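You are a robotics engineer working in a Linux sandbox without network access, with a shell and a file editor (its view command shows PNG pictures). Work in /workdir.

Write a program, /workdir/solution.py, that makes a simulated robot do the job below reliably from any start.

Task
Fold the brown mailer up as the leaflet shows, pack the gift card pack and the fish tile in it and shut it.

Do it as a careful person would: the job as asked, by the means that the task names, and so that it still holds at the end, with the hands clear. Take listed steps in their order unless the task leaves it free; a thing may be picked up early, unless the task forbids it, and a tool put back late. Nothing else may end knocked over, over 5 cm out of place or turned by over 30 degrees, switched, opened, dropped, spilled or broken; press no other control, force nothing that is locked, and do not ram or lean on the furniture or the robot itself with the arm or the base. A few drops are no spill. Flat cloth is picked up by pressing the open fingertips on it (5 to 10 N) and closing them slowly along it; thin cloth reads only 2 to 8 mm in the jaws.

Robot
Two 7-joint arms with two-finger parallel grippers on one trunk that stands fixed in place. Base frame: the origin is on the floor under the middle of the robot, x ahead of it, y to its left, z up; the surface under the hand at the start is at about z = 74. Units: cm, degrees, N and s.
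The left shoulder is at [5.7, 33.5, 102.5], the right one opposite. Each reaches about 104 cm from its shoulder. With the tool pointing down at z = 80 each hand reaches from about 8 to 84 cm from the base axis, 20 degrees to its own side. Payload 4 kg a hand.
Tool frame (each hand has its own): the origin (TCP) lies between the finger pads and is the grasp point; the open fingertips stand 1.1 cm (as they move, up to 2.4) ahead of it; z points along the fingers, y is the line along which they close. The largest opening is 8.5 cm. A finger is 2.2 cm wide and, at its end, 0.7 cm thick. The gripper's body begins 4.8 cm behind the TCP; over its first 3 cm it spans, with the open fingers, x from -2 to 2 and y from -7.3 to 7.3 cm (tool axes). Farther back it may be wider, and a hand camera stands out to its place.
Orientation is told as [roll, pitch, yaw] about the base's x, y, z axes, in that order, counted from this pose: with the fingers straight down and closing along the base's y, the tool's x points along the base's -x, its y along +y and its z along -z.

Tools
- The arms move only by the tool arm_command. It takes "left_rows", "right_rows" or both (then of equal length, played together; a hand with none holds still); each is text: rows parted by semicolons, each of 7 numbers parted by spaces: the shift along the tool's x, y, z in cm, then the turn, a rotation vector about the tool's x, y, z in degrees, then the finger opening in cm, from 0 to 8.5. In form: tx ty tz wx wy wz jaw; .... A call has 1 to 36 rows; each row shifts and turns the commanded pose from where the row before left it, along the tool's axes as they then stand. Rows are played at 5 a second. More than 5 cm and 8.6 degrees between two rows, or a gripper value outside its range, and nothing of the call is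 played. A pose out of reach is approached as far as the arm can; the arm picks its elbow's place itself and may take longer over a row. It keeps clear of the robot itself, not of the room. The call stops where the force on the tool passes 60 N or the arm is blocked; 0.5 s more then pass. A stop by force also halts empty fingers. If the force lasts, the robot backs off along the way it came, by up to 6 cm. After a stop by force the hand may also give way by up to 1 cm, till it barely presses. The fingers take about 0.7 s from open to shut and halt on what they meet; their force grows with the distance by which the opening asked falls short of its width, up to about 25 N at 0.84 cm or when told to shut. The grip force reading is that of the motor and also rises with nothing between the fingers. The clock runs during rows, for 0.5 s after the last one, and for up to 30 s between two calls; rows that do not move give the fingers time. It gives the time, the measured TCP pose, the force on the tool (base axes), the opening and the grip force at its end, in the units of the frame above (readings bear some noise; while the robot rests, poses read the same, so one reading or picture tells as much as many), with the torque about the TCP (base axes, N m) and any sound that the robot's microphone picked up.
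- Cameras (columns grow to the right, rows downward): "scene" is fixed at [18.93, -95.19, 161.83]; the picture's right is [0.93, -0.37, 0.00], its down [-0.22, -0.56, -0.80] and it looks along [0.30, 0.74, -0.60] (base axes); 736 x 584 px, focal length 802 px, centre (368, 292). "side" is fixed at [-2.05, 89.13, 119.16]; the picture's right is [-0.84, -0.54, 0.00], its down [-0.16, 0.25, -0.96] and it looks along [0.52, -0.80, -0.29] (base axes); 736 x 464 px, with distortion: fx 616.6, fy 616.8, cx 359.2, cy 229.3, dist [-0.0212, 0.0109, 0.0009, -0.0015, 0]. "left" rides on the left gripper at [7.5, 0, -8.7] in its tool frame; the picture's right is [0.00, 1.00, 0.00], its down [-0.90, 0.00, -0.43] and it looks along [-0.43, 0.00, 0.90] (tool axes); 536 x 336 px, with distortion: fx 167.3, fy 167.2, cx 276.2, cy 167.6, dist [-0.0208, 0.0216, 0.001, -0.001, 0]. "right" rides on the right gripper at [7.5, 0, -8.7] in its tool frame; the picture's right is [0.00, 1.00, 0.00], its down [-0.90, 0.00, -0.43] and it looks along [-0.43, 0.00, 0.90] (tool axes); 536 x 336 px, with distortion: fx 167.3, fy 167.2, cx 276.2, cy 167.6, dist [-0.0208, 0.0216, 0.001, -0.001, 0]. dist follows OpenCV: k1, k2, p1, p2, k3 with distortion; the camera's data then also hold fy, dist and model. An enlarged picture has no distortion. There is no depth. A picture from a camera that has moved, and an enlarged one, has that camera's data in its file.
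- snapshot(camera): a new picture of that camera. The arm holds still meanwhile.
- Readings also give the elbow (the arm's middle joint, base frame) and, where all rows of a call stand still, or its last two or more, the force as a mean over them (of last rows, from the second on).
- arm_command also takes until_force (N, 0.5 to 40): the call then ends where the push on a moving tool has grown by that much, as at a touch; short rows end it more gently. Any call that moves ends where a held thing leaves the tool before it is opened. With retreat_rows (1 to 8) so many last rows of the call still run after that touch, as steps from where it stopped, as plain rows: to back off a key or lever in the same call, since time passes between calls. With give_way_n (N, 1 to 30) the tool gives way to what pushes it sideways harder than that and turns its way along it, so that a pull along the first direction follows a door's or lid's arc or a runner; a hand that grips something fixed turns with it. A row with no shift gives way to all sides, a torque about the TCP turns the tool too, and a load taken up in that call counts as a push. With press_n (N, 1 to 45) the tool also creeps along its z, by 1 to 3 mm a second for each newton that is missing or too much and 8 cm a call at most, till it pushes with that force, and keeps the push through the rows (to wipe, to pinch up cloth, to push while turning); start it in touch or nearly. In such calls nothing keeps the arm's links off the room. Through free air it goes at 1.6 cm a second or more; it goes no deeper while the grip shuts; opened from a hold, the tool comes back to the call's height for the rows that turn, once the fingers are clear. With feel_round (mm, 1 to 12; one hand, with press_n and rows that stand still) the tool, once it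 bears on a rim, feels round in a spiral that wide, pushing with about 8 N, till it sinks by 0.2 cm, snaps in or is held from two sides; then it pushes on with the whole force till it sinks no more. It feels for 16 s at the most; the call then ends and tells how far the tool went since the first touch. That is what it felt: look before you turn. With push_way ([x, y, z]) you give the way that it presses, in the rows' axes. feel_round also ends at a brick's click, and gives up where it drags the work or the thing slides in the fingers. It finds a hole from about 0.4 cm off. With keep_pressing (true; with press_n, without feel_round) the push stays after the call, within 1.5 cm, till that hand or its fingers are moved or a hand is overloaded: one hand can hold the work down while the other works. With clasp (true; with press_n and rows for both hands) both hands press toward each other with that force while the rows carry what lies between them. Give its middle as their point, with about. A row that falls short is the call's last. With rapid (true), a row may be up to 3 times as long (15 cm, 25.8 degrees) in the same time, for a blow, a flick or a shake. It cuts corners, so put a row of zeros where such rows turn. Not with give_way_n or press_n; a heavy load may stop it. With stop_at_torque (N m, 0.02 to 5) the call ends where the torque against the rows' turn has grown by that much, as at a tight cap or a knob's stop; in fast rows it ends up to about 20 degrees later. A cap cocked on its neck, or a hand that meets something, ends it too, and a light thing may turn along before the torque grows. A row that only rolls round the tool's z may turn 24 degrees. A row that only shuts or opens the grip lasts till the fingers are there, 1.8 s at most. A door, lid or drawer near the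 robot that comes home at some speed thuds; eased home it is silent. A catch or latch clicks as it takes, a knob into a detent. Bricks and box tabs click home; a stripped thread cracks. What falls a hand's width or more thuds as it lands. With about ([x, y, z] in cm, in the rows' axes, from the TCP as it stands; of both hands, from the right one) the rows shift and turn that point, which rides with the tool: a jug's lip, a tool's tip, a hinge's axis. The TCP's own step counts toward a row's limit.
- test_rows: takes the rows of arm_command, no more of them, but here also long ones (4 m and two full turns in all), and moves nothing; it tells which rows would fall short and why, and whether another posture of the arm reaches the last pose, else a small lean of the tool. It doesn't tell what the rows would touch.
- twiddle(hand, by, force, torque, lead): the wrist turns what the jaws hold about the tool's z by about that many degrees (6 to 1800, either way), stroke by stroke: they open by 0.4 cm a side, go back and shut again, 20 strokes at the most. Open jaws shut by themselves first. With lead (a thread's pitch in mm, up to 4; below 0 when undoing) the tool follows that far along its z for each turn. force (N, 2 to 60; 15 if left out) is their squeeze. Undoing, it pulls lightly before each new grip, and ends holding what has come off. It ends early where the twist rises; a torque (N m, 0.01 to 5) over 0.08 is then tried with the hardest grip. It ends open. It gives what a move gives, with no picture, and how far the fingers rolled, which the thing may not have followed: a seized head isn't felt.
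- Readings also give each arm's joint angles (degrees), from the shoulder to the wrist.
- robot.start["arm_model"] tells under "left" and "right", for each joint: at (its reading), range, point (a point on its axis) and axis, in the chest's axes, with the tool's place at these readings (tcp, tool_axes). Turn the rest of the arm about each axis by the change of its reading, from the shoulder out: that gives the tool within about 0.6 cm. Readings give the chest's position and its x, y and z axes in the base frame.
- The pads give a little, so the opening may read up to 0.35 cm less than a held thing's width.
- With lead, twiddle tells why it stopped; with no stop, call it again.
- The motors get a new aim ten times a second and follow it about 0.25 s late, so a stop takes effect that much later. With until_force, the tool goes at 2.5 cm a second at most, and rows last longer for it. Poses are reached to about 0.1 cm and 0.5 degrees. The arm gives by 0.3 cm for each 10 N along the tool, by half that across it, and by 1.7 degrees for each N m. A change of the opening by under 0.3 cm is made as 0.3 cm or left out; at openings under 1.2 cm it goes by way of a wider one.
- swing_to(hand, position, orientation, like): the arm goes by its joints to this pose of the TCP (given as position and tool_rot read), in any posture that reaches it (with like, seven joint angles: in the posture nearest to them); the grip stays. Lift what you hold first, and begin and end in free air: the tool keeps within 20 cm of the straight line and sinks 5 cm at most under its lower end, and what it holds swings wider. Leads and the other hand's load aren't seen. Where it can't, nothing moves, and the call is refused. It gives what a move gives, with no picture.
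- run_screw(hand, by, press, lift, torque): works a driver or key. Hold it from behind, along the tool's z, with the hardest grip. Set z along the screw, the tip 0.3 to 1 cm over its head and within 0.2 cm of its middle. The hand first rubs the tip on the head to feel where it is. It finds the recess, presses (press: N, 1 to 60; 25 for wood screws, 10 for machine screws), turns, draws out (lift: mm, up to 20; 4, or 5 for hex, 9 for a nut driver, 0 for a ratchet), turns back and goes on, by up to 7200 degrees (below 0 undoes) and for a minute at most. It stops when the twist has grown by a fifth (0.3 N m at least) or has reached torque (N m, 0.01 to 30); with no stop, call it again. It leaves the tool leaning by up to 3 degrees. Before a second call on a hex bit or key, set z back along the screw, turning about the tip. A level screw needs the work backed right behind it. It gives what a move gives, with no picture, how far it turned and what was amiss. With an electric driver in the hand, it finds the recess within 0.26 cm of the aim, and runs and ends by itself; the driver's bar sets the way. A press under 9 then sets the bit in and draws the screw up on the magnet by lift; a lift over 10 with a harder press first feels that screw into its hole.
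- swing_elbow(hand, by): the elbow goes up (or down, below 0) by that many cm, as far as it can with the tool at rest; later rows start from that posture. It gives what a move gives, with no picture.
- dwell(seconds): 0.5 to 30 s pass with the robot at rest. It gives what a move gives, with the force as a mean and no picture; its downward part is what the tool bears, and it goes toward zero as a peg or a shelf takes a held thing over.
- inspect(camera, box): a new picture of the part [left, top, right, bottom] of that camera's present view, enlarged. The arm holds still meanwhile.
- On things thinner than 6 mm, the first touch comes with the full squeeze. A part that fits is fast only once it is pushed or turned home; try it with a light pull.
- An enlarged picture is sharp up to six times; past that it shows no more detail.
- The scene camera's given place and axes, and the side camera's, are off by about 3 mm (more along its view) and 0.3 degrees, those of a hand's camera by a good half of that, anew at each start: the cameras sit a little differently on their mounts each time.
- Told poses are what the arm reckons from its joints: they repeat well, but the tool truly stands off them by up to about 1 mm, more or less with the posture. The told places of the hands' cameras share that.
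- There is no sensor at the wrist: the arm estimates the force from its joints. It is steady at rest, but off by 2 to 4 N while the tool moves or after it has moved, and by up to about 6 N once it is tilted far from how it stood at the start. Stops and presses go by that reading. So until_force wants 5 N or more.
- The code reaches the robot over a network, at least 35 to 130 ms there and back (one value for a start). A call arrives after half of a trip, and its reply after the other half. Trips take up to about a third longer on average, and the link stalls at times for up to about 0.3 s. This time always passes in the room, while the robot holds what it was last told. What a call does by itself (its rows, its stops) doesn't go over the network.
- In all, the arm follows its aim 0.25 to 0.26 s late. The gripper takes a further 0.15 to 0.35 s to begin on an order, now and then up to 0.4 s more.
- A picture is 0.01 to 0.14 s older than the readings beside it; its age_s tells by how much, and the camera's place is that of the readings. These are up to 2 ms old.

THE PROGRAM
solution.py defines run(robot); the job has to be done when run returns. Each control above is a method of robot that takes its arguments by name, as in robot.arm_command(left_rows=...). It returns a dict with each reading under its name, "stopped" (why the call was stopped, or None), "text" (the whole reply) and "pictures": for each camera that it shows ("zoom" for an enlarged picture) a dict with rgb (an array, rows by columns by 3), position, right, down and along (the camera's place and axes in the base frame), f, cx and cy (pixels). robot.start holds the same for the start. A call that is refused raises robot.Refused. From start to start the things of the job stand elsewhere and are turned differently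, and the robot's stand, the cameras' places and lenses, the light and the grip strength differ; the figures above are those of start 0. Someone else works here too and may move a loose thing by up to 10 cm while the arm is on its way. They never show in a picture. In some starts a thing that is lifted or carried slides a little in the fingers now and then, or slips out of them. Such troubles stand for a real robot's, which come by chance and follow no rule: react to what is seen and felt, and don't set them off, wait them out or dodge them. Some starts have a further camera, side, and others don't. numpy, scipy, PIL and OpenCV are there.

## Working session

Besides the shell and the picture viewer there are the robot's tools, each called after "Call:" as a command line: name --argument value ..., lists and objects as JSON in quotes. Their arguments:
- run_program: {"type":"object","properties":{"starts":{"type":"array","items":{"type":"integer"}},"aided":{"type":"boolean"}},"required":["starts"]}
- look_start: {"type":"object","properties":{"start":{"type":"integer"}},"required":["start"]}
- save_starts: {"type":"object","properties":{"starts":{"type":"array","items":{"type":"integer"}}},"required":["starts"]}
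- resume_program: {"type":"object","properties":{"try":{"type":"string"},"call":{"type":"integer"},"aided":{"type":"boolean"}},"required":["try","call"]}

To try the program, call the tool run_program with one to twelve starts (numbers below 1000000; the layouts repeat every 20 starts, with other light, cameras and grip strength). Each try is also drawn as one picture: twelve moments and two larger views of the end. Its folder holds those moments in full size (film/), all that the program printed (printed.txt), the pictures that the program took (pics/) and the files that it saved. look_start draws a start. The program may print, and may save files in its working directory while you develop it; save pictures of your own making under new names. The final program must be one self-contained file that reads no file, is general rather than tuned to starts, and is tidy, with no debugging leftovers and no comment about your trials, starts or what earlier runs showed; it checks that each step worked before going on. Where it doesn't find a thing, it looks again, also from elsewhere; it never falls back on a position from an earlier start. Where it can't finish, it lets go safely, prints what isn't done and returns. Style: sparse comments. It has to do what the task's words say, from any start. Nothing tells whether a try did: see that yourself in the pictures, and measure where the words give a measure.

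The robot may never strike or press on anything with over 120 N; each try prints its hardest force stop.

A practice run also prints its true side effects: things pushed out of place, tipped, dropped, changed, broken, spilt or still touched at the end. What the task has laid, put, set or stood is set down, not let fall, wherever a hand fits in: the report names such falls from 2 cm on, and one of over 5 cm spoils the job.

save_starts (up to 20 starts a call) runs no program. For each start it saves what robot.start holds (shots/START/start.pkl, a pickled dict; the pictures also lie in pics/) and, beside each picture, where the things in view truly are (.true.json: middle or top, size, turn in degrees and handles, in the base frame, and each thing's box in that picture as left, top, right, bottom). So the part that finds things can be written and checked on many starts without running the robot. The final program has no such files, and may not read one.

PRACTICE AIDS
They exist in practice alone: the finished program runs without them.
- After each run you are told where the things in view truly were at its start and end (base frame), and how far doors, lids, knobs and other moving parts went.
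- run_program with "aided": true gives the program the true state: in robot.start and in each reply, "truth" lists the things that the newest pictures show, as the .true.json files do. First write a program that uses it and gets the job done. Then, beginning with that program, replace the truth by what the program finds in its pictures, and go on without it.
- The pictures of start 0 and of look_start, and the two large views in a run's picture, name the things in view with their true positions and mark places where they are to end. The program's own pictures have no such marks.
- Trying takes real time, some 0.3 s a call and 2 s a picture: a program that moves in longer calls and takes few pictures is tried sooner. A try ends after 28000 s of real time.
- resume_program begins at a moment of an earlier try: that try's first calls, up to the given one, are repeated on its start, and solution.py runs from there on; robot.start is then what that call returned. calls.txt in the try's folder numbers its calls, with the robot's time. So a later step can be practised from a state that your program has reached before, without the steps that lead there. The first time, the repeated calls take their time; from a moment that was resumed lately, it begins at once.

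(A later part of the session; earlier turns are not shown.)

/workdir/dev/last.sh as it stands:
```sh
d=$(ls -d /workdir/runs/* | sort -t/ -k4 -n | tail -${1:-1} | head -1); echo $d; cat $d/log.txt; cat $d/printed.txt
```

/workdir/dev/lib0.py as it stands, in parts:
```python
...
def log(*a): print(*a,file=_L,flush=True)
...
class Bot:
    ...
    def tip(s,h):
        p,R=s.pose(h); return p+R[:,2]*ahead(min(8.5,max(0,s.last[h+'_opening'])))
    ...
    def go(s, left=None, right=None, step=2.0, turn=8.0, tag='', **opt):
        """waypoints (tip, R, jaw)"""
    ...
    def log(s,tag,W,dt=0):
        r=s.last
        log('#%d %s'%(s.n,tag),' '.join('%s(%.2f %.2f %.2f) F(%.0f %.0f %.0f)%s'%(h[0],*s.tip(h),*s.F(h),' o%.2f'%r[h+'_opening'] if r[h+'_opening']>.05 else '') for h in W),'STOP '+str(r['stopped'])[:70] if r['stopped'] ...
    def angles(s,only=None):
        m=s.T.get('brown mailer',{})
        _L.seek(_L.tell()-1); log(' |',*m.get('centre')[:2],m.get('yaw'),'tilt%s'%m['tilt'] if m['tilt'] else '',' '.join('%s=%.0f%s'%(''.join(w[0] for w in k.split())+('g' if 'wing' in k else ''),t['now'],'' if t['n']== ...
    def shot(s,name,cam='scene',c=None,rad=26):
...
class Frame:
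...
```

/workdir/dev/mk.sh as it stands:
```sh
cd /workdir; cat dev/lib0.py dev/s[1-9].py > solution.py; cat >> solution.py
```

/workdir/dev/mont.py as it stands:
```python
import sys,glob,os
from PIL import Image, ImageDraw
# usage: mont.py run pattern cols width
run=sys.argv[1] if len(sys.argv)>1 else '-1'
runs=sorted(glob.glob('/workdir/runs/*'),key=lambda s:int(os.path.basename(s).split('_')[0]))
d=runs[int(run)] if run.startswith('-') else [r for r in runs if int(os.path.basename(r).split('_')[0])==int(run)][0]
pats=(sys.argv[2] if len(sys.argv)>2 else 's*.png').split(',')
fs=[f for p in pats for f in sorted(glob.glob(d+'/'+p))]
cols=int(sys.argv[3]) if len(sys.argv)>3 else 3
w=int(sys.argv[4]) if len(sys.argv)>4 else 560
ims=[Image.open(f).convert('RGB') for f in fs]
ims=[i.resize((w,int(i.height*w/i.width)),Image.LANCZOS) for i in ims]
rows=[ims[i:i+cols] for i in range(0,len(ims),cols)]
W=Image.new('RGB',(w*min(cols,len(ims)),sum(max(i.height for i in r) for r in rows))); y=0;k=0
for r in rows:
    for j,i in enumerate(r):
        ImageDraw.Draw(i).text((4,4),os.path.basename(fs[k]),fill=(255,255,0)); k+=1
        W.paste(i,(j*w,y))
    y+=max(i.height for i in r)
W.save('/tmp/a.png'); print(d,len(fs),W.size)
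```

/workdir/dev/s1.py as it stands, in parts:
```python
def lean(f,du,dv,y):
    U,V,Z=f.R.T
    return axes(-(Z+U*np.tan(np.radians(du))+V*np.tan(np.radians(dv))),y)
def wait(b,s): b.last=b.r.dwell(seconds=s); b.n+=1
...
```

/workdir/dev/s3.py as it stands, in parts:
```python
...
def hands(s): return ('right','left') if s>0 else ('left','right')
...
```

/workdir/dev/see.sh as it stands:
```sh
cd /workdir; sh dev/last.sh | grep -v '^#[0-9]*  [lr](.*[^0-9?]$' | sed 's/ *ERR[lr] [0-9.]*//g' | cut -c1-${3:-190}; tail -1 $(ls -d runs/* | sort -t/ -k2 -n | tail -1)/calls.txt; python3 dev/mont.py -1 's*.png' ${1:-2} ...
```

```bash
cd /workdir/dev; for f in s1 s2 s3 s4 s5; do echo "#### $f"; cat $f.py; done; tail -30 ../solution.py
```

```text
#### s1
def lean(f,du,dv,y):
    U,V,Z=f.R.T
    return axes(-(Z+U*np.tan(np.radians(du))+V*np.tan(np.radians(dv))),y)
def wait(b,s): b.last=b.r.dwell(seconds=s); b.n+=1
def front(b):
    f=Frame(b); U,V,Z=f.R.T
    L=lean(f,-45,15,-U); u=2.5; J=5
    def D(a): return lean(f,0,-a,f.R[:,1])
    def at(th,r,off=.15):
        c,s=cs(th); return f(u,-6.15-r*c-off*s,.15+r*s-off*c)
    b.go(left=[(f(0,2,8),L,0),(f(0,2,1.5),L,0)],right=[(f(18,-13,14),D(7),J),pad(f(u,-13,3),D(7),J,-V)],step=3)
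    b.go(left=(f(0,2,-.8),L,0),right=pad(f(u,-13,-.15),D(7),J,-V),step=.5)
    b.go(right=pad(f(u,-12.2+1.1,-.1),D(7),J,-V),step=.25)
    b.go(right=[pad(at(a,4.9-.003*a),D(7),J,-V) for a in np.arange(3,55,3)]+[pad(at(a,r),D(d),J,-V) for a,r,d in ((62,4.6,12),(70,4.6,14),(80,4.4,12))]); b.angles()
    f=Frame(b)
    b.go(right=[pad(at(80,4,.15),D(10),2,-V),(at(80,2,0),D(10),.7)],step=1); b.angles()
    b.go(right=[(None,None,0)]); b.angles()
    b.go(left=(f(-8,2,10),L,0),step=2); b.angles()
    f0=f; W=[]
    for t in np.linspace(0,1,6)[1:]:
        f=Frame(c=f0.c*(1-t)+t*A(38,0,0),yaw=f0.yaw*(1-t)+t*-90); W.append((at(80,2,0),D(10),0))
    b.go(right=W,left=(A(35,35,95),rpy(0,0,0),0),step=2); b.angles()
    for a0,a1 in ((80,120),(120,143),(143,146)):
        b.go(right=[(at(a,2,0),D(90-a) if a<170 else None,0) for a in np.linspace(a0,a1,6)],tag='ob%d'%a1); b.angles()
    b.shot('ob',cam='side',c=f(0,-3,5),rad=18)
    wait(b,5)
    b.go(right=[(at(a,2,0),D(90-a),0) for a in np.linspace(146,90,8)]); b.angles()
    b.go(right=[(None,None,3),(at(90,12,0),None,3)]); b.angles()
#### s2
def press(b,h,p,R,N=34):
    Z=A(0,0,1)
    b.go(**{h:[(p+Z*8,R,0),(p+Z*1.8,R,0)]},step=3); F0=b.F(h)[2]; z=-.4
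    for k in range(3):
        b.go(**{h:(p+Z*z,R,0)},step=.5,tag='press'); e=N-(b.F(h)[2]-F0)
        if abs(e)<4: break
        z-=np.clip(e/28,-.5,.6)
def turn_up(b,w,H,O,L,y,J=4.5,d=2.0):
    Z=A(0,0,1)
    def D(a): c,s=cs(a); return axes(-(Z*c+O*s),y)
    def P(r,z,a=7,j=J): return pad(H+O*r+Z*z,D(a),j,O)
    def at(th,r): c,s=cs(th); return P(r*c+.15*s,.15+r*s-.15*c)
    b.go(**{w:[P(L+.9,6),P(L+.9,1.5)]},step=2)
    b.go(**{w:P(L+.9,-.15)},step=.5)
    b.go(**{w:P(L-1.1,-.1)},step=.25); b.angles()
    b.go(**{w:[at(a,L-1.1-.003*a) for a in np.arange(3,58,3)]},tag='57'); b.angles(); wait(b,2)
    b.go(**{w:[P(L*.75+.5,L*.6),P(L+.6,2.5,10),P(L+.6,.7,14)]},step=1); b.angles()
    b.go(**{w:[P(2.5,1,14),P(1,1.6,10),P(.2,d+.1,0),P(.3,d+.1,0,.7)]},step=.6); b.angles()
    b.go(**{w:(H+Z*(d+.15),D(0),0)}); b.angles()
    if b.last[w+'_opening']<.15: raise Stop('empty')
def back(b,top=155):
    f=Frame(b); U,V,Z=f.R.T
    L=lean(f,-10,-27,-U); u=0; hp=(0,-.3); J=5
    def D(a): return lean(f,0,a,V)
    def at(th,r,off=.15): c,s=cs(th); return f(u,24.2+r*c+off*s,.15+r*s-off*c)
    L2=lean(f,-25,-32,-U*.8+V*.6)
    b.go(right=[(f(u+12,16,16),D(0),J),(f(u,27,8),D(5),J)],left=[(f(-4,8,16),L2,0)],step=3)
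    press(b,'left',f(0,14,0),L2)
    turn_up(b,'right',f(0,24.2,0),V,5.4,V)
    b.go(left=[(f(0,14,5),L2,0),(f(0,6,12),L,0),(f(*hp,12),L,0)],step=2); press(b,'left',f(*hp,0),L)
    def T(th,l,d=2.0,tau=90):
        c,s=cs(th); c2,s2=cs(th+l); c3,s3=cs(tau)
        return (f(u,6.15+6.08*c+11.97*c2+d*c3,.15+6.08*s+11.97*s2+d*s3),D(90-tau),0)
    b.go(right=[T(a,0,tau=max(90,a+5)) for a in np.arange(5,106,5)],tag='up'); b.angles(); wait(b,3)
    b.go(right=[T(a,0,tau=max(90,a+5)) for a in np.arange(100,62,-5)],tag='down')
    b.go(right=[(None,None,3),(T(65,0,7.5)[0],None,3)]); b.angles()
    def E(l,side=10): return lean(f,side,l,V)
    b.go(right=[(f(0,22,25),E(0,10),0),(f(0,24,20),E(10,20),0),(f(0,23,9),E(20,25),0),(f(0,19,7),E(30,25),0)],tag='top'); b.angles()
    b.go(right=[(f(0,15,6),E(38,20),0),(f(0,11,4.5),E(46,12),0),(f(0,9,4),E(48),0)],tag='dn'); b.angles()
    def at(th,r=4.6): c,s=cs(th); return f(u,6.15+r*c,.15+r*s)
    b.go(right=[(at(a),E(48),0) for a in np.linspace(70,150,14)],tag='w'); b.angles(); a=150
    for k in range(5):
        q=f.R.T@(b.tip('right')-f.c); th=np.degrees(np.arctan2(q[2]-.15,q[1]-6.15))+3.3
        if th>top-1.5: break
        a+=min(8,(top-th)*1.3); b.go(right=(at(a),E(48),0),step=.3,tag='w%d %d'%(a,th)); b.angles()
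    b.shot('ob',cam='side',c=f(0,2,10),rad=24)
    wait(b,5)
    b.go(right=[(at(a),E(48),0) for a in np.linspace(a,75,9)]); b.angles()
    b.go(right=[(f(0,11,3),E(55),0),(f(26,11,3),E(55),0)]); b.angles()
    b.go(left=[(f(*hp,14),L,0),(f(-25,-2,20),rpy(0,0,0),0)],right=[(f(28,8,12),E(20),0),(f(28,2,20),E(0),0)],step=3); b.angles()
    b.shot('lid',cam='side',c=f(0,2,10),rad=24); b.angles()
#### s3
def ang(b,k,d): return b.T[k]['now'] if k in b.T else d
def hands(s): return ('right','left') if s>0 else ('left','right')
def carry(b,x,y,yaw):
    f=Frame(b); U,V,Z=f.R.T; th=ang(b,'front wall',83)
    def at(f,r): c,s=cs(th); return f(2.5,-6.15-r*c,.15+r*s)
    def D(f): return lean(f,0,th-90,f.R[:,1])
    b.go(right=[(at(f,12),D(f),3.5),(at(f,2.2),D(f),3.5),(at(f,2.2),D(f),.7)],left=(A(45,25,95),rpy(0,0,0),0),step=2); b.go(right=(None,None,0))
    f0=f; W=[]
    for t in np.linspace(0,1,6)[1:]:
        f=Frame(c=f0.c*(1-t)+t*A(x,y,0),yaw=f0.yaw*(1-t)+t*yaw); W.append((at(f,2.2),D(f),0))
    b.go(right=W); b.go(right=[(None,None,3),(at(f,12),None,3)]); b.angles()
def hold(b,s,f):
    w,h=hands(s); V=f.R[:,1]
    H=lean(f,-s*15,0,-f.R[:,0]+V*s); hp=(-s*4,0)
    b.go(**{h:[(f(-s*12,-2,16),H,0),(f(*hp,9),H,0),(f(*hp,1.8),H,0)],w:[(f(s*22,-6,16),lean(f,s*20,0,V*s),0)]},step=3)
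    b.go(**{h:(f(*hp,-.6),H,0)},step=.5); b.angles()
def unhold(b,s,f):
    w,h=hands(s)
    b.go(**{h:[(f(-s*5,0,9),None,0),(f(-s*18,-2,16),None,0)],w:[(b.tip(w)+A(0,0,1),None,None)]},step=3); b.angles()
def ears(b,s,f,top=143,which=((-1,'front wall'),(1,'back wall')),a0=-35):
    U,V,Z=f.R.T
    w,h=hands(s); R=lean(f,s*35,0,V*s)
    for e,wall in which:
        th=88; z=3.2
        v0=e*(6.15+z/np.tan(np.radians(th)))
        def at(a,r=4.2,off=.8):
            c,sn=cs(a); return f(s*(9.5+r*c+off*sn),v0-e*(r*sn-off*c),z)
        b.go(**{w:[(f(s*20,v0+e*(2-a0*.07),z+1),R,0),(at(a0,6.5),R,0),(at(a0),R,0)]},step=2)
        b.go(**{w:[(at(a),R,0) for a in np.linspace(a0,top,20)]},tag='e'); b.angles()
        wait(b,5)
        b.go(**{w:[(at(a),R,0) for a in np.linspace(top,60,5)]+[(f(s*20,e*2,z+1),R,0)]}); b.angles()
def flap(b,s,f):
    U,V,Z=f.R.T; w,h=hands(s); J=5; O=s*U
    def D(a): return lean(f,s*a,0,-U)
    def at(th,r,off=.15):
        c,n=cs(th); return f(s*(16.3+r*c+off*n),0,.15+r*n-off*c)
    b.go(**{w:[(f(s*22,0,9),D(7),J),pad(f(s*23.5,0,2),D(7),J,O)]},step=3)
    b.go(**{w:pad(f(s*23.5,0,-.15),D(7),J,O)},step=.5)
    b.go(**{w:pad(f(s*(22.45-1.1),0,-.1),D(7),J,O)},step=.25); b.angles()
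    b.go(**{w:[pad(at(a,5.0-.003*a),D(7),J,O) for a in np.arange(3,55,3)]},tag='54'); b.angles()
    b.go(**{w:[pad(at(a,r),D(d),J,O) for a,r,d in ((62,4.6,12),(70,4.6,14),(80,4.4,12))]},tag='80'); b.angles()
    wait(b,3)
    b.go(**{w:[pad(f(s*19,0,5),D(12),J,O),pad(f(s*24,0,9),D(12),J,O),(f(s*26,0,8),D(30),0)]}); b.angles()

def raise_(b,s,f,th0=85):
    U,V,Z=f.R.T; w,h=hands(s); O=s*U
    def D(a): return lean(f,s*a,0,-U)
    def P(u,z): return f(s*u,0,z)
    def at(ph,d=2.5): c,n=cs(ph); return P(9.83+6.79*c,.15+6.79*n+d)
    for a0,a1 in ((0,30),(30,60),(60,91)):
        b.go(**{w:[(at(a),D(0),0) for a in np.linspace(a0,a1,6)]},tag='r%d'%a1); b.angles()
    wait(b,3)
    b.go(**{w:[(None,None,3),(P(11,15.5),None,3),(P(25,17),D(20),0)]}); b.angles()

def grab(b,h,f,th=87):
    s=1 if h=='right' else -1; V=f.R[:,1]
    def at(f,r,th=th): c,n=cs(th); return f(s*(4.2+r*.36),-6.15-r*c,.15+r*n)
    def D(f): return lean(f,s*20,0,f.R[:,1]*s)
    b.go(**{h:[(at(f,14),D(f),3),(at(f,2.2),D(f),3),(at(f,2.2,90),D(f),.7)]},step=2); b.go(**{h:(None,None,0)},tag='grab')
    return lambda f,r=2.2,j=0:(at(f,r,90),D(f),j)
def allears(b,x=46,y=0,yaw=-90):
    f0=Frame(b); g=grab(b,'right',f0)
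    b.go(right=[g(Frame(c=f0.c*(1-t)+t*A(x,y,0),yaw=f0.yaw*(1-t)+t*yaw)) for t in np.linspace(0,1,6)[1:]],left=(A(42,34,92),rpy(0,0,45),0)); b.angles()
    f=Frame(c=A(x,y,0),yaw=yaw); V=f.R[:,1]
    b.go(left=(f(-22,-6,12),lean(f,-30,0,-V),0)); ears(b,-1,f)
    b.go(left=(f(-20,-4,15),None,0),right=[g(f,2.2,3),g(f,14,3),(f(22,-6,14),lean(f,30,0,V),0)]); b.angles()
    g=grab(b,'left',f); ears(b,1,f)
    b.go(right=(f(22,-4,14),None,0),left=[g(f,2.2,3),g(f,14,3),(f(-22,-6,14),None,0)]); b.angles()

def side(b,s,f):
    U,V,Z=f.R.T; w,h=hands(s); O=s*U
    H=lean(f,-s*15,0,-U+V*s)
    b.go(**{h:[(f(-s*12,-2,16),H,0),(f(-s*4,0,12),H,0)],w:[(f(s*22,-3,14),lean(f,s*7,0,-U),4.5)]},step=3)
    press(b,h,f(-s*4,0,0),H,36)
    turn_up(b,w,f(s*16.62,0,0),O,5.83,-U,J=4,d=2.4)
    raise_(b,s,f); roll(b,s,f)
#### s4
def roll(b,s,f,pics=True):
    U,V,Z=f.R.T; w,h=hands(s); O=s*U
    def D(a): return lean(f,s*a,0,-U)
    def P(u,z): return f(s*u,0,z)
    def pic(n):
        if pics: b.shot(n,c=P(9,4),rad=13)
    def arc(a,r): c,n=cs(a); return P(9.83+r*c,.15+r*n)
    def tips(ui,zi,uo,zo):
        J=np.hypot(uo-ui,zi-zo); return (P((ui+uo)/2,(zi+zo)/2),D(np.degrees(np.arctan2(zi-zo,uo-ui))),J)
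    b.go(**{w:[tips(24,12,28,7.5),tips(18.5,8.5,22.5,4)]}); b.angles()
    b.go(**{w:[tips(15.5,8.5,19.5,4),tips(12.5,9,16.5,4.5),tips(9.5,9.3,13.5,4.8)]},step=1,tag='a'); b.angles()
    b.go(**{w:[tips(7.8,9,11.5,4.3),tips(6.6,8.4,10.2,3.6)]},step=.7,tag='b'); b.angles(); pic('b')
    def fin(be,d=3.9,uo=10.0):
        c,n=cs(be); u=9.2-d*c; z=6.3-d*n
        return tips(u,z,uo,np.interp(be,[-30,0,45,90],[3.6,3.3,2.5,2.4]))
    for a0,a1 in ((-25,0),(0,25),(25,50),(50,70),(70,90)):
        b.go(**{w:[fin(a) for a in np.linspace(a0,a1,6)]},tag='b%d'%a1); b.angles()
        if a1 in (25,50,70): pic('b%d'%a1)
    b.go(**{w:[(None,None,.5)]*3},tag='sq'); b.angles(); pic('b90')
    wait(b,3)
    b.go(**{w:[(None,None,3)]*3}); b.angles(); pic('open')
#### s5
def move_item(b,name,h,to,yaw,z=0,hi=9):
    t=b.T[name]; p=A(*t['centre'][:2],73.97); g=(t['yaw']+90+90)%180-90
    R=rpy(0,0,g); R2=rpy(0,0,yaw); Z=A(0,0,1); q=A(*to,73.97+z)
    b.go(**{h:[(p+Z*12,R,8),(p+Z*.35,R,8)]},step=3); b.go(**{h:(None,None,5.4)}); b.go(**{h:(None,None,4.6)},tag='grip')
    b.go(**{h:[(p+Z*hi,R,None),(q+Z*hi,R2,None),(q+Z*.5,R2,None)]},step=3,tag='put')
    b.go(**{h:[(None,None,6.5),(q+Z*14,R2,6.5)]},step=3)
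    def P(u,z): return f(s*u,0,z)
    def pic(n):
        if pics: b.shot(n,c=P(9,4),rad=13)
    def arc(a,r): c,n=cs(a); return P(9.83+r*c,.15+r*n)
    def tips(ui,zi,uo,zo):
        J=np.hypot(uo-ui,zi-zo); return (P((ui+uo)/2,(zi+zo)/2),D(np.degrees(np.arctan2(zi-zo,uo-ui))),J)
    b.go(**{w:[tips(24,12,28,7.5),tips(18.5,8.5,22.5,4)]}); b.angles()
    b.go(**{w:[tips(15.5,8.5,19.5,4),tips(12.5,9,16.5,4.5),tips(9.5,9.3,13.5,4.8)]},step=1,tag='a'); b.angles()
    b.go(**{w:[tips(7.8,9,11.5,4.3),tips(6.6,8.4,10.2,3.6)]},step=.7,tag='b'); b.angles(); pic('b')
    def fin(be,d=3.9,uo=10.0):
        c,n=cs(be); u=9.2-d*c; z=6.3-d*n
        return tips(u,z,uo,np.interp(be,[-30,0,45,90],[3.6,3.3,2.5,2.4]))
    for a0,a1 in ((-25,0),(0,25),(25,50),(50,70),(70,90)):
        b.go(**{w:[fin(a) for a in np.linspace(a0,a1,6)]},tag='b%d'%a1); b.angles()
        if a1 in (25,50,70): pic('b%d'%a1)
    b.go(**{w:[(None,None,.5)]*3},tag='sq'); b.angles(); pic('b90')
    wait(b,3)
    b.go(**{w:[(None,None,3)]*3}); b.angles(); pic('open')
def move_item(b,name,h,to,yaw,z=0,hi=9):
    t=b.T[name]; p=A(*t['centre'][:2],73.97); g=(t['yaw']+90+90)%180-90
    R=rpy(0,0,g); R2=rpy(0,0,yaw); Z=A(0,0,1); q=A(*to,73.97+z)
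    b.go(**{h:[(p+Z*12,R,8),(p+Z*.35,R,8)]},step=3); b.go(**{h:(None,None,5.4)}); b.go(**{h:(None,None,4.6)},tag='grip')
    b.go(**{h:[(p+Z*hi,R,None),(q+Z*hi,R2,None),(q+Z*.5,R2,None)]},step=3,tag='put')
    b.go(**{h:[(None,None,6.5),(q+Z*14,R2,6.5)]},step=3)
def main(b):
    f=Frame(b); V=f.R[:,1]; B=((1,'back wall'),)
    for s,h,w in ((1,'left','right'),(-1,'right','left')):
        g=grab(b,h,f); ears(b,s,f,which=B,a0=-62)
        b.go(**{w:(f(s*22,-4,14),None,0),h:[g(f,2.2,3),g(f,14,3),(f(-s*22,-6,14),lean(f,-s*30,0,-s*V),0)]}); b.angles()
    side(b,-1,f)
```

```bash
cd /workdir; cat runs/040_start19/log.txt | tail -45 | cut -c1-220; ls runs/040_start19; cat runs/040_start19/printed.txt | tail; python3 dev/mont.py -1 's*.png' 3 520
```

```text
#1  l(39.99 5.04 76.40) F(2 1 -1) o0.59  
#2 grab l(40.00 5.05 76.41) F(1 1 -2) o0.28  
#3  r(56.49 -10.80 77.11) F(1 -1 1)  
#4 e r(49.15 -6.59 77.15) F(-1 -1 2)   | 46.2 0.1 -90.0  bw=84 fw=90 lbe=-41? lfe=85 l=-36 rbe=141 rfe=87
#6  r(48.06 -19.89 78.17) F(0 1 2)   | 46.1 0.1 -90.0  bw=82 fw=90 lbe=-41 lfe=85 l=-36? rbe=82 rfe=87
#7  l(40.12 22.03 87.94) F(1 0 -1) r(42.08 -21.94 87.93) F(0 0 0)   | 46.1 0.1 -90.0  bw=82? fw=90? lbe=-41 lfe=85 l=-36? rbe=82 rfe=87
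#8  r(39.98 -4.97 76.27) F(-1 0 2) o0.73  
#9 grab r(39.98 -4.97 76.28) F(-1 0 2) o0.28  
#10  l(56.45 10.80 77.23) F(2 1 -1)  
#11 e l(49.15 6.65 77.26) F(1 1 -2)   | 46.2 0.0 -90.0  bw=83 fw=90 lbe=141 lfe=85 llwg=1 l=-35 rbe=82 rfe=87
#13  l(48.08 19.98 78.22) F(3 -1 -0)   | 46.2 0.0 -90.0  bw=77 fw=90 lbe=80 lfe=85 llwg=1 l=-35? rbe=82 rfe=87
#14  l(42.09 22.03 87.92) F(3 0 -0) r(40.12 -21.99 87.92) F(0 1 3)   | 46.2 0.0 -90.0  bw=77? fw=90? lbe=80 lfe=85 llwg=1 l=-35? rbe=82 rfe=87
#15  l(43.10 22.03 87.98) F(1 1 -0) o4.51 r(46.18 -3.96 85.87) F(0 0 1)  
#16  r(46.11 -3.97 75.74) F(0 -0 2)  
#17 press r(46.13 -3.97 74.44) F(-2 -4 20)  
#18 press r(46.13 -3.98 74.43) F(-3 -7 30)   ERRr 1.46
#19 press r(46.13 -3.98 74.42) F(-4 -8 36)   ERRr 1.73
#20  l(46.01 21.38 75.71) F(2 0 -0) o3.92   ERRr 1.73
#21  l(46.04 21.32 74.27) F(1 0 4) o3.92   ERRr 1.73
#22  l(46.14 20.44 74.23) F(1 16 4) o4.13   ERRr 1.73 | 46.2 0.1 -90.0  bw=78 fw=88 lbe=80 lfe=85 llwg=1? l=-35 rbe=82 rfe=87 tf=24?
#23 57 l(46.10 18.36 78.65) F(-1 17 15) o4.17   ERRl 1.08 ERRr 1.73 | 46.2 0.1 -90.0  bw=78 fw=88 lbe=79 lfe=85 liw=47 llwg=1 lwt=2 l=-35? rbe=82 rfe=87 tf=24?
#25  l(46.06 21.11 75.15) F(1 -0 0) o3.92   ERRr 1.73 | 46.2 0.1 -90.0  bw=78 fw=88 lbe=79 lfe=85 liw=23 llwg=1? lwt=1 l=-35 rbe=82 rfe=87 tf=24?
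#26  l(46.05 16.58 76.55) F(2 2 -0) o0.59   ERRr 1.73 | 46.2 0.1 -90.0  bw=78 fw=88 lbe=79 lfe=85 liw=67 llwg=1 low=9 lwt=12 l=-35? rbe=82 rfe=87 tf=24?
#27  l(46.02 16.56 76.59) F(3 2 1) o0.28   ERRr 1.73 | 46.2 0.1 -90.0  bw=78 fw=88 lbe=79 lfe=85 liw=69 llwg=1 low=9 lwt=12 l=-35? rbe=82 rfe=87 tf=24?
#28 r30 l(45.95 15.29 79.74) F(2 -5 -7) o0.28   ERRr 1.74 | 46.2 0.3 -90.0  bw=78 fw=88 lbe=79 lfe=85 liw=45 llwg=1 low=40 lwt=5 l=-35? rbe=82 rfe=87 tf=24?
#29 r60 l(45.97 13.16 82.12) F(2 -1 -10) o0.28   ERRr 1.88 | 46.2 0.3 -90.0 tilt2 bw=78 fw=87 lbe=81 lfe=86 liw=26 llwg=1 low=61 lwt=1 l=-35? rbe=82 rfe=87 row=3 tf=24?
#30 r91 l(46.00 9.85 83.42) F(2 3 -10) o0.28   ERRr 2.03 | 46.3 0.3 -90.0 tilt4 bw=78 fw=87 lbe=89 lfe=90 liw=1 llwg=1 low=89 lwt=-3 l=-35? rbe=82 rfe=87 row=4 tf=24?
#32  l(46.15 25.01 90.98) F(2 -1 -1)   ERRr 1.75 | 46.3 0.3 -90.0  bw=77 fw=87 lbe=80 lfe=85 liw=21 llwg=1? low=89? lwt=-3? l=-36 rbe=82 rfe=87 row=1 tf=24?
#33  l(46.13 20.49 80.22) F(3 -0 -0) o6.05   ERRr 1.76 | 46.3 0.3 -90.0  bw=77 fw=87 lbe=80 lfe=85 liw=21 llwg=1? low=48 lwt=1 l=-36 rbe=82 rfe=87 row=1 tf=24?
#34 a l(46.08 11.53 81.03) F(2 0 -1) o6.05   ERRr 1.77 | 46.3 0.3 -90.0  bw=77 fw=86 lbe=89 lfe=89 liw=24 llwg=1 low=88 lwt=3 l=-36? rbe=82 rfe=87 row=1 tf=24?
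#35 b l(46.09 8.52 80.07) F(2 1 1) o6.09   ERRr 1.77 | 46.3 0.3 -90.0  bw=77 fw=86 lbe=91 lfe=90 liw=52 llwg=1 low=90 lwt=12 l=-36? rbe=82 rfe=87 row=1 tf=24?
#38 b0 l(46.11 7.81 78.95) F(2 2 2) o5.63   ERRr 1.77 | 46.3 0.3 -90.0  bw=77 fw=86 lbe=91 lfe=94 liw=83 llwg=1 low=91 lwt=12 l=-36? rbe=82 rfe=87 row=1 tf=24?
#39 b25 l(46.17 8.06 77.87) F(1 5 5) o4.58   ERRr 1.77 | 46.3 0.3 -90.0  bw=77 fw=86 lbe=91 lfe=93 liw=108 llwg=1 low=91 lwt=10 l=-36? rbe=82 rfe=87 row=1 tf=24?
#41 b50 l(46.16 8.52 77.24) F(1 4 5) o3.57   ERRr 1.77 | 46.3 0.3 -90.0  bw=77 fw=86 lbe=90 lfe=90 liw=123 llwg=1 low=90 lwt=13 l=-36? rbe=82 rfe=87 row=1 tf=24?
#43 b70 l(46.16 8.88 76.95) F(2 0 5) o2.87   ERRr 1.77 | 46.3 0.3 -90.0  bw=78 fw=86 lbe=90 lfe=90 liw=120 llwg=1 low=90 lwt=28 l=-36? rbe=82 rfe=87 row=1 tf=24?
#45 b90 l(46.17 9.30 76.83) F(1 -2 4) o2.03   ERRr 1.77 | 46.3 0.3 -90.0  bw=80 fw=86 lbe=90 lfe=90 liw=119 llwg=1 low=90 lwt=42 l=-36? rbe=82 rfe=87 row=1 tf=24?
#46 sq l(46.17 9.42 76.80) F(2 0 6) o1.78   ERRr 1.77 | 46.3 0.3 -90.0  bw=80 fw=86 lbe=90 lfe=90 liw=118 llwg=1 low=90 lwt=47 l=-36? rbe=82 rfe=87 row=1 tf=24?
#49  l(46.05 9.56 76.41) F(1 -1 -0) o3.04   ERRr 1.77 | 46.4 0.4 -90.0  bw=82 fw=86 lbe=89 lfe=90 liw=113 llwg=1 low=89 lwt=47 l=-36? rbe=82 rfe=87 row=1 tf=24?
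calls.txt
film
film.png
log.txt
pics
printed.txt
s037_b.png
s040_b25.png
s042_b50.png
s044_b70.png
s047_b90.png
s050_open.png
solution.py
/workdir/runs/040_start19 6 (1560, 824)
```

View /tmp/a.png

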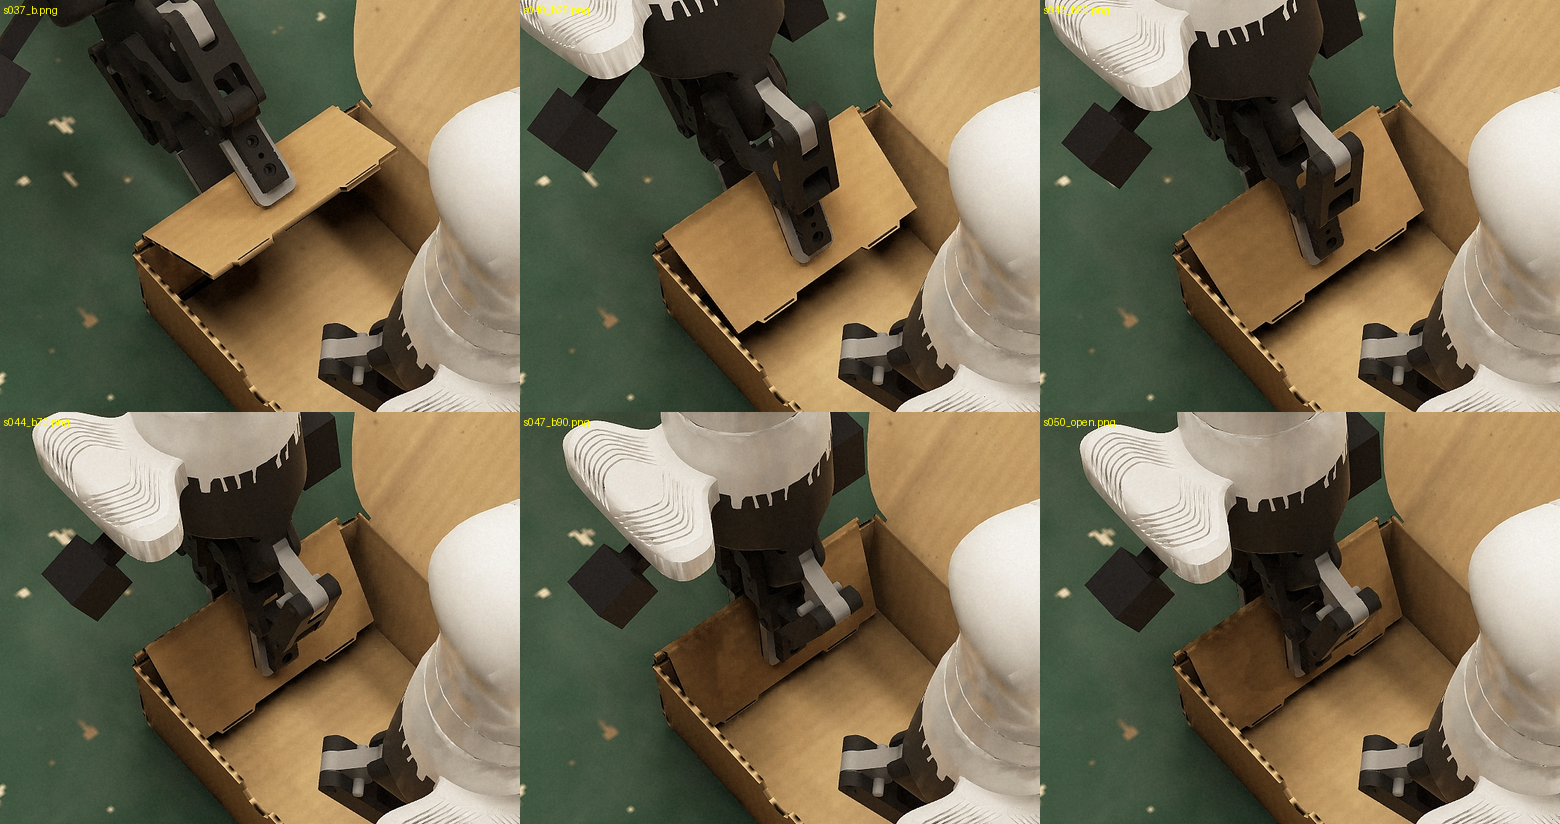

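```bash
cd /workdir; sed -n 135,142p runs/040_start19/calls.txt | cut -c1-150; sh dev/mk.sh <<'EOF'
def main(b):
    f=Frame(b); s=-1; U,V,Z=f.R.T; w,h=hands(s)
    def D(a): return lean(f,s*a,0,-U)
    def P(u,z): return f(s*u,0,z)
    def pic(n): b.shot(n,c=P(9,4),rad=13)
    b.go(left=[(None,None,5),(P(8.4,9),D(0),5)]); b.angles(); pic('up')
    for z in (3.8,3.0,2.2):
        b.go(left=[(P(8.3,z),D(0),4.5)]); b.angles()
        b.go(left=[(P(8.8,z),D(0),2.5),(P(9.4,z),D(0),1.3),(P(9.5,z),D(0),.9)],step=.2); b.angles()
        b.go(left=[(None,None,0)]); b.angles(); pic('sq')
        wait(b,3)
        b.go(left=[(P(8.8,z),D(0),3),(P(8.3,z),D(0),4.5)]); b.angles()
    b.go(left=[(P(8.4,9),D(0),5)]); b.angles(); pic('up')
EOF
```

```text
135 353.9 s inspect
136 356.6 s arm_command
137 357.7 s arm_command
138 357.8 s inspect
139 361.7 s dwell
140 363.6 s arm_command
141 363.7 s inspect
```

Call:
resume_program --try "040_start19" --call 141 --aided true

```text
start 19: the program ran to its end; ended at 404 s after 23 calls; force stops 0; side effects: mailer is still touched; picture: runs/041_start19/film.png
truly, at the start (base frame, cm): brown mailer middle [42.6, 3.7, 74.1], turned -90.0 degrees; gift card pack middle [72.9, -19.5, 74.8], turned 13.0 degrees; brown mailer inside top [43.0, 3.7, 74.3], turned -90.0 degrees; fish tile middle [68.4, 24.0, 74.8], turned 93.0 degrees; brown mailer right back ear middle [51.7, -8.6, 74.1], turned to 0.0 degrees (shut 90.0, open 0.0); brown mailer right inner wall middle [42.5, -16.0, 74.1], turned to 0.0 degrees (shut 90.0, open 0.0); brown mailer right wall top middle [42.6, -12.6, 74.1], turned to 0.0 degrees (shut 90.0, open 0.0); brown mailer left inner wall middle [42.7, 23.3, 74.1], turned to 0.0 degrees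 (shut 90.0, open 0.0); brown mailer left back ear middle [51.8, 15.8, 74.1], turned to 0.0 degrees (shut 90.0, open 0.0); brown mailer left wall top middle [42.7, 19.9, 74.1], turned to 0.0 degrees (shut 90.0, open 0.0); brown mailer right outer wall middle [42.6, -9.2, 74.1], turned to 0.0 degrees (shut 90.0, open 0.0); brown mailer left outer wall middle [42.7, 16.6, 74.1], turned to 0.0 degrees (shut 90.0, open 0.0); brown mailer right lid wing middle [61.0, -7.4, 74.1], turned to 0.0 degrees (shut 90.0, open 0.0); brown mailer left lid wing middle [61.1, 14.5, 74.1], turned to 0.0 degrees (shut 90.0, open 0.0); brown mailer left front ear middle [33.6, 15.9, 74.1], turned to -0.0 degrees (shut 90.0, open 0.0); brown mailer back wall middle [51.9, 3.6, 74.1], turned to -0.0 degrees (shut 90.0, open 0.0)
truly, at the end (base frame, cm): brown mailer middle [46.4, 0.4, 74.1], turned -90.0 degrees; gift card pack middle [51.7, -50.0, 74.8], turned 90.0 degrees; brown mailer inside top [46.8, 0.4, 74.3], turned -90.0 degrees; fish tile middle [51.9, 48.0, 74.8], turned 90.0 degrees; brown mailer left inner wall middle [46.4, 12.2, 80.8], turned to 71.4 degrees (shut 90.0, open 0.0); brown mailer right front ear middle [42.9, -9.3, 77.2], turned to 86.6 degrees (shut 90.0, open 0.0); brown mailer right back ear middle [50.0, -9.5, 77.2], turned to 82.0 degrees (shut 90.0, open 0.0); brown mailer front wall middle [40.1, 0.4, 77.2], turned to 87.6 degrees (shut 90.0, open 0.0); brown mailer back wall middle [52.7, 0.4, 77.2], turned to 87.6 degrees (shut 90.0, open 0.0); brown mailer left wall top middle [46.4, 14.6, 78.8], turned to 29.5 degrees (shut 90.0, open 0.0); brown mailer right outer wall middle [46.4, -12.5, 74.2], turned to 0.7 degrees (shut 90.0, open 0.0);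 brown mailer left back ear middle [49.9, 10.2, 77.2], turned to 84.1 degrees (shut 90.0, open 0.0); brown mailer left front ear middle [42.8, 10.1, 77.2], turned to 85.0 degrees (shut 90.0, open 0.0); brown mailer left outer wall middle [46.4, 12.4, 76.3], turned to 45.5 degrees (shut 90.0, open 0.0); brown mailer left lid wing middle [56.5, 11.4, 85.1], turned to 0.7 degrees (shut 90.0, open 0.0); brown mailer right wall top middle [46.4, -15.9, 74.2], turned to -0.1 degrees (shut 90.0, open 0.0)
truly, parts that move: brown mailer right back ear turns from 90 (shut) to 0 (open) degrees: 0 at the start, -42.4 to 141.4 on the way, 82 at the end; brown mailer right inner wall turns from 90 (shut) to 0 (open) degrees: 0 at the start, 0 to 0 on the way, -0 at the end; brown mailer right wall top turns from 90 (shut) to 0 (open) degrees: 0 at the start, -0.1 to 0 on the way, -0.1 at the end; brown mailer left inner wall turns from 90 (shut) to 0 (open) degrees: 0 at the start, 0 to 122.7 on the way, 71.4 at the end; brown mailer left back ear turns from 90 (shut) to 0 (open) degrees: 0 at the start, -40.8 to 140.6 on the way, 84.1 at the end; brown mailer left wall top turns from 90 (shut) to 0 (open) degrees: 0 at the start, -3.1 to 58.3 on the way, 29.5 at the end; brown mailer right outer wall turns from 90 (shut) to 0 (open) degrees: 0 at the start, 0 to 4.5 on the way, 0.7 at the end; brown mailer left outer wall turns from 90 (shut) to 0 (open) degrees: 0 at the start, -0.1 to 90.6 on the way, 45.5 at the end
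```

```bash
sh /workdir/dev/see.sh 3 520
```

```text
/workdir/runs/041_start19
#1  l(46.42 8.80 83.07) F(0 1 -0) o5.04   | 46.4 0.4 -90.0  bw=82 fw=86 lbe=81 lfe=85 liw=72 llwg=1 low=52 lwt=30 rbe=82 rfe=87 row=1
#4  l(46.47 8.37 78.63) F(1 -4 9) o5.00   | 46.4 0.4 -90.0  bw=86 fw=85 lbe=113 lfe=86 liw=79 llwg=1 low=68 lwt=38 rbe=82 rfe=87 row=1
#5  l(46.46 9.61 78.23) F(2 -2 6) o3.15   | 46.4 0.4 -90.0  bw=86 fw=86 lbe=83 lfe=83 liw=86 llwg=1 low=47 lwt=35 rbe=82 rfe=87 row=1
#6  l(46.46 9.64 78.22) F(2 -2 6) o3.15   | 46.4 0.4 -90.0  bw=86 fw=86 lbe=83 lfe=83 liw=86 llwg=1 low=46 lwt=35 rbe=82 rfe=87 row=1
#9  l(46.44 9.00 78.01) F(-1 4 5) o4.93   | 46.4 0.4 -90.0  bw=86 fw=86 lbe=97 lfe=97 liw=86 llwg=1 low=50 lwt=35 rbe=82 rfe=87 row=1
#10  l(46.44 8.99 77.18) F(1 4 5) o5.04   | 46.4 0.4 -90.0  bw=86 fw=86 lbe=106 lfe=106 liw=86 llwg=1 low=52 lwt=35 rbe=82 rfe=87 row=1
#11  l(46.48 9.97 77.14) F(3 1 -0) o3.67   | 46.4 0.4 -90.0  bw=87 fw=87 lbe=83 lfe=83 liw=87 llwg=1 low=42 lwt=35 rbe=82 rfe=87 row=1
#12  l(46.48 9.97 77.12) F(2 1 0) o3.67   | 46.4 0.4 -90.0  bw=87 fw=87 lbe=83 lfe=83 liw=87 llwg=1 low=42 lwt=35 rbe=82 rfe=87 row=1
#15  l(46.38 8.75 77.17) F(2 1 4) o4.97   | 46.4 0.4 -90.0  bw=87 fw=87 lbe=87 lfe=87 liw=84 llwg=1 low=47 lwt=38 rbe=82 rfe=87 row=1
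#16  l(46.40 8.87 76.84) F(1 4 12) o5.04   | 46.4 0.4 -90.0  bw=87 fw=87 lbe=84 lfe=85 liw=84 llwg=1 low=46 lwt=38 rbe=82 rfe=87 row=1
#17  l(46.42 10.08 76.79) F(-0 2 10) o3.53   | 46.4 0.4 -90.0  bw=88 fw=88 lbe=83 lfe=83 liw=78 llwg=1 low=41 lwt=45 rbe=82 rfe=87 row=1
#18  l(46.43 10.12 76.76) F(-0 3 10) o3.53   | 46.4 0.4 -90.0  bw=88 fw=88 lbe=83 lfe=83 liw=78 llwg=1 low=41 lwt=45 rbe=82 rfe=87 row=1
#21  l(46.46 9.18 76.64) F(-0 9 10) o5.11   | 46.4 0.4 -90.0  bw=88 fw=88 lbe=98 lfe=98 liw=84 llwg=1 low=43 lwt=40 rbe=82 rfe=87 row=1
#22  l(46.36 8.82 82.92) F(1 0 -1) o5.04   | 46.4 0.4 -90.0  bw=88 fw=88 lbe=84 lfe=85 liw=71 llwg=1 low=46 lwt=30 rbe=82 rfe=87 row=1
164 404.3 s inspect
/workdir/runs/041_start19 5 (1560, 824)
```

View /tmp/a.png

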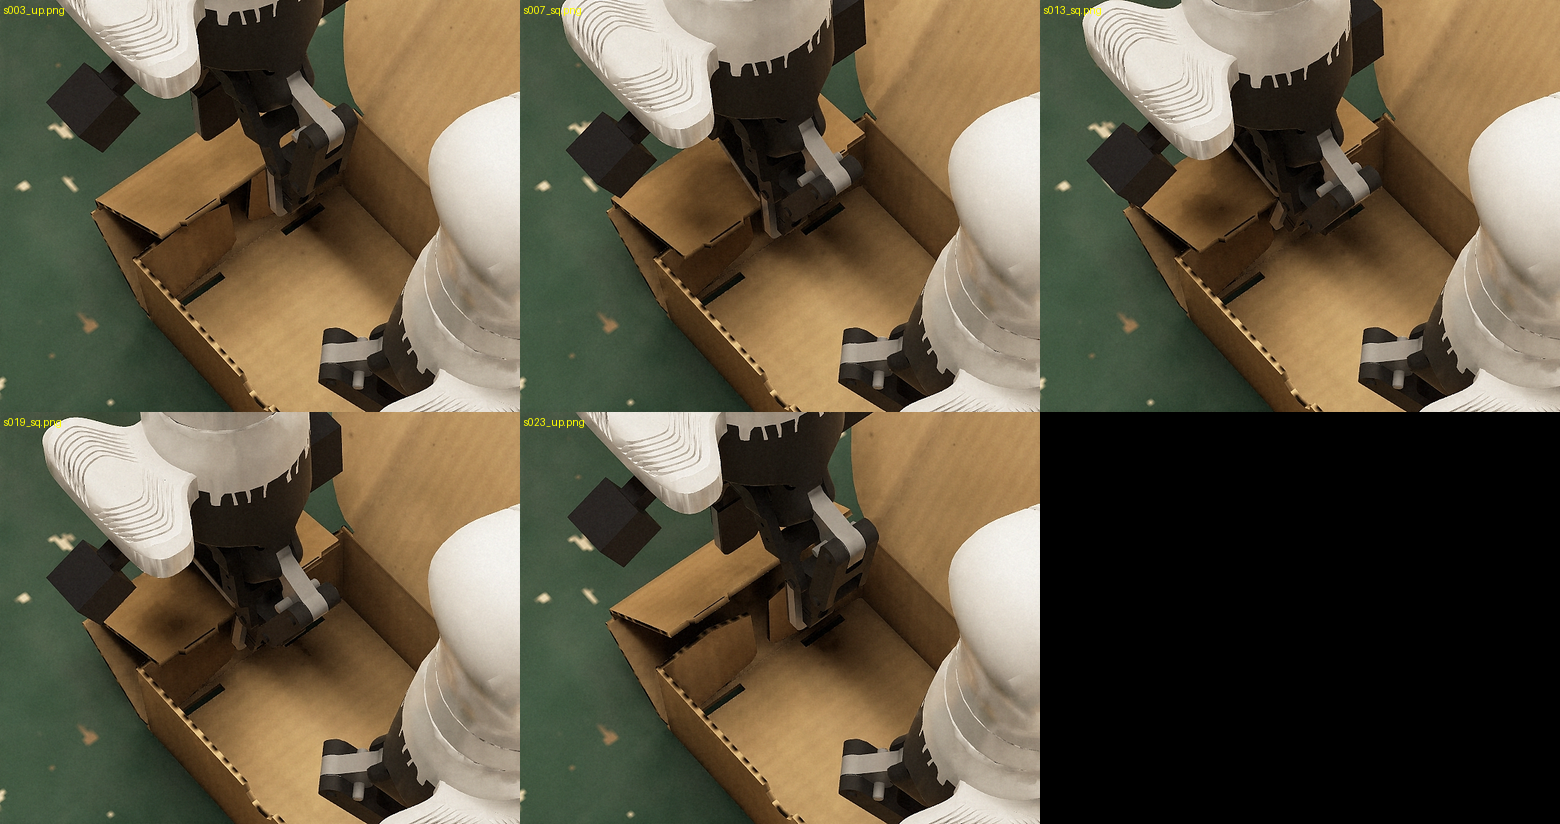

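```bash
cd /workdir; sh dev/mk.sh <<'EOF'
def main(b):
    f=Frame(b); s=-1; U,V,Z=f.R.T; w,h=hands(s)
    def D(a): return lean(f,s*a,0,-U)
    def P(u,z): return f(s*u,0,z)
    def pic(n): b.shot(n,c=P(9,4),rad=13)
    b.cmd[w][2]=.5
    t=b.tip(w)
    b.go(left=[(None,None,0)]*3); b.angles(); log(b.last['left_grasp_force'])
    for dz in (.4,.8,1.2,1.6):
        b.go(left=[(t+Z*dz,None,0)]*3); b.angles(); log(b.last['left_grasp_force'])
    pic('up')
    for dz in (1.2,.8,.4,0):
        b.go(left=[(t+Z*dz,None,0)]*3); b.angles(); log(b.last['left_grasp_force'])
    pic('dn')
EOF
```

```text
(no output)
```

Call:
resume_program --try "040_start19" --call 137 --aided true

```text
start 19: the program ran to its end; ended at 369 s after 12 calls; force stops 0; side effects: mailer is still touched; mailer left side is still touched; mailer left inner is still touched; picture: runs/042_start19/film.png
truly, at the start (base frame, cm): brown mailer middle [42.6, 3.7, 74.1], turned -90.0 degrees; gift card pack middle [72.9, -19.5, 74.8], turned 13.0 degrees; brown mailer inside top [43.0, 3.7, 74.3], turned -90.0 degrees; fish tile middle [68.4, 24.0, 74.8], turned 93.0 degrees; brown mailer right back ear middle [51.7, -8.6, 74.1], turned to 0.0 degrees (shut 90.0, open 0.0); brown mailer right inner wall middle [42.5, -16.0, 74.1], turned to 0.0 degrees (shut 90.0, open 0.0); brown mailer right wall top middle [42.6, -12.6, 74.1], turned to 0.0 degrees (shut 90.0, open 0.0); brown mailer left inner wall middle [42.7, 23.3, 74.1], turned to 0.0 degrees (shut 90.0, open 0.0); brown mailer left back ear middle [51.8, 15.8, 74.1], turned to 0.0 degrees (shut 90.0, open 0.0); brown mailer left wall top middle [42.7, 19.9, 74.1], turned to 0.0 degrees (shut 90.0, open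 0.0); brown mailer right outer wall middle [42.6, -9.2, 74.1], turned to 0.0 degrees (shut 90.0, open 0.0); brown mailer left outer wall middle [42.7, 16.6, 74.1], turned to 0.0 degrees (shut 90.0, open 0.0); brown mailer right lid wing middle [61.0, -7.4, 74.1], turned to 0.0 degrees (shut 90.0, open 0.0); brown mailer left lid wing middle [61.1, 14.5, 74.1], turned to 0.0 degrees (shut 90.0, open 0.0); brown mailer left front ear middle [33.6, 15.9, 74.1], turned to -0.0 degrees (shut 90.0, open 0.0); brown mailer back wall middle [51.9, 3.6, 74.1], turned to -0.0 degrees (shut 90.0, open 0.0)
truly, at the end (base frame, cm): brown mailer middle [46.3, 0.4, 74.1], turned -90.0 degrees; gift card pack middle [51.7, -50.0, 74.8], turned 90.0 degrees; brown mailer inside top [46.7, 0.4, 74.3], turned -90.0 degrees; fish tile middle [51.9, 48.0, 74.8], turned 90.0 degrees; brown mailer left wall top middle [46.3, 9.9, 80.4], turned to 58.9 degrees (shut 90.0, open 0.0); brown mailer left inner wall middle [46.3, 9.6, 77.6], turned to 120.6 degrees (shut 90.0, open 0.0); brown mailer left outer wall middle [46.3, 10.2, 77.2], turned to 90.4 degrees (shut 90.0, open 0.0); brown mailer left front ear middle [42.7, 9.9, 77.3], turned to 89.9 degrees (shut 90.0, open 0.0); brown mailer left back ear middle [50.1, 9.9, 77.4], turned to 90.0 degrees (shut 90.0, open 0.0); brown mailer right front ear middle [42.8, -9.3, 77.3], turned to 86.7 degrees (shut 90.0, open 0.0); brown mailer right back ear middle [50.2, -9.5, 77.4], turned to 82.0 degrees (shut 90.0, open 0.0); brown mailer front wall middle [40.0, 0.4, 77.2], turned to 85.9 degrees (shut 90.0, open 0.0); brown mailer back wall middle [52.9, 0.4, 77.2], turned to 82.4 degrees (shut 90.0, open 0.0); brown mailer right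 outer wall middle [46.4, -12.5, 74.2], turned to 0.9 degrees (shut 90.0, open 0.0); brown mailer right wall top middle [46.4, -15.9, 74.2], turned to -0.1 degrees (shut 90.0, open 0.0); brown mailer left lid wing middle [57.4, 11.4, 84.7], turned to 0.7 degrees (shut 90.0, open 0.0)
truly, parts that move: brown mailer right back ear turns from 90 (shut) to 0 (open) degrees: 0 at the start, -42.4 to 141.4 on the way, 82 at the end; brown mailer right inner wall turns from 90 (shut) to 0 (open) degrees: 0 at the start, 0 to 0 on the way, -0 at the end; brown mailer right wall top turns from 90 (shut) to 0 (open) degrees: 0 at the start, -0.1 to 0 on the way, -0.1 at the end; brown mailer left inner wall turns from 90 (shut) to 0 (open) degrees: 0 at the start, 0 to 124.1 on the way, 120.6 at the end; brown mailer left back ear turns from 90 (shut) to 0 (open) degrees: 0 at the start, -40.8 to 140.6 on the way, 90 at the end; brown mailer left wall top turns from 90 (shut) to 0 (open) degrees: 0 at the start, -3.1 to 58.9 on the way, 58.9 at the end; brown mailer right outer wall turns from 90 (shut) to 0 (open) degrees: 0 at the start, 0 to 4.5 on the way, 0.9 at the end; brown mailer left outer wall turns from 90 (shut) to 0 (open) degrees: 0 at the start, -0.1 to 90.6 on the way, 90.4 at the end
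```

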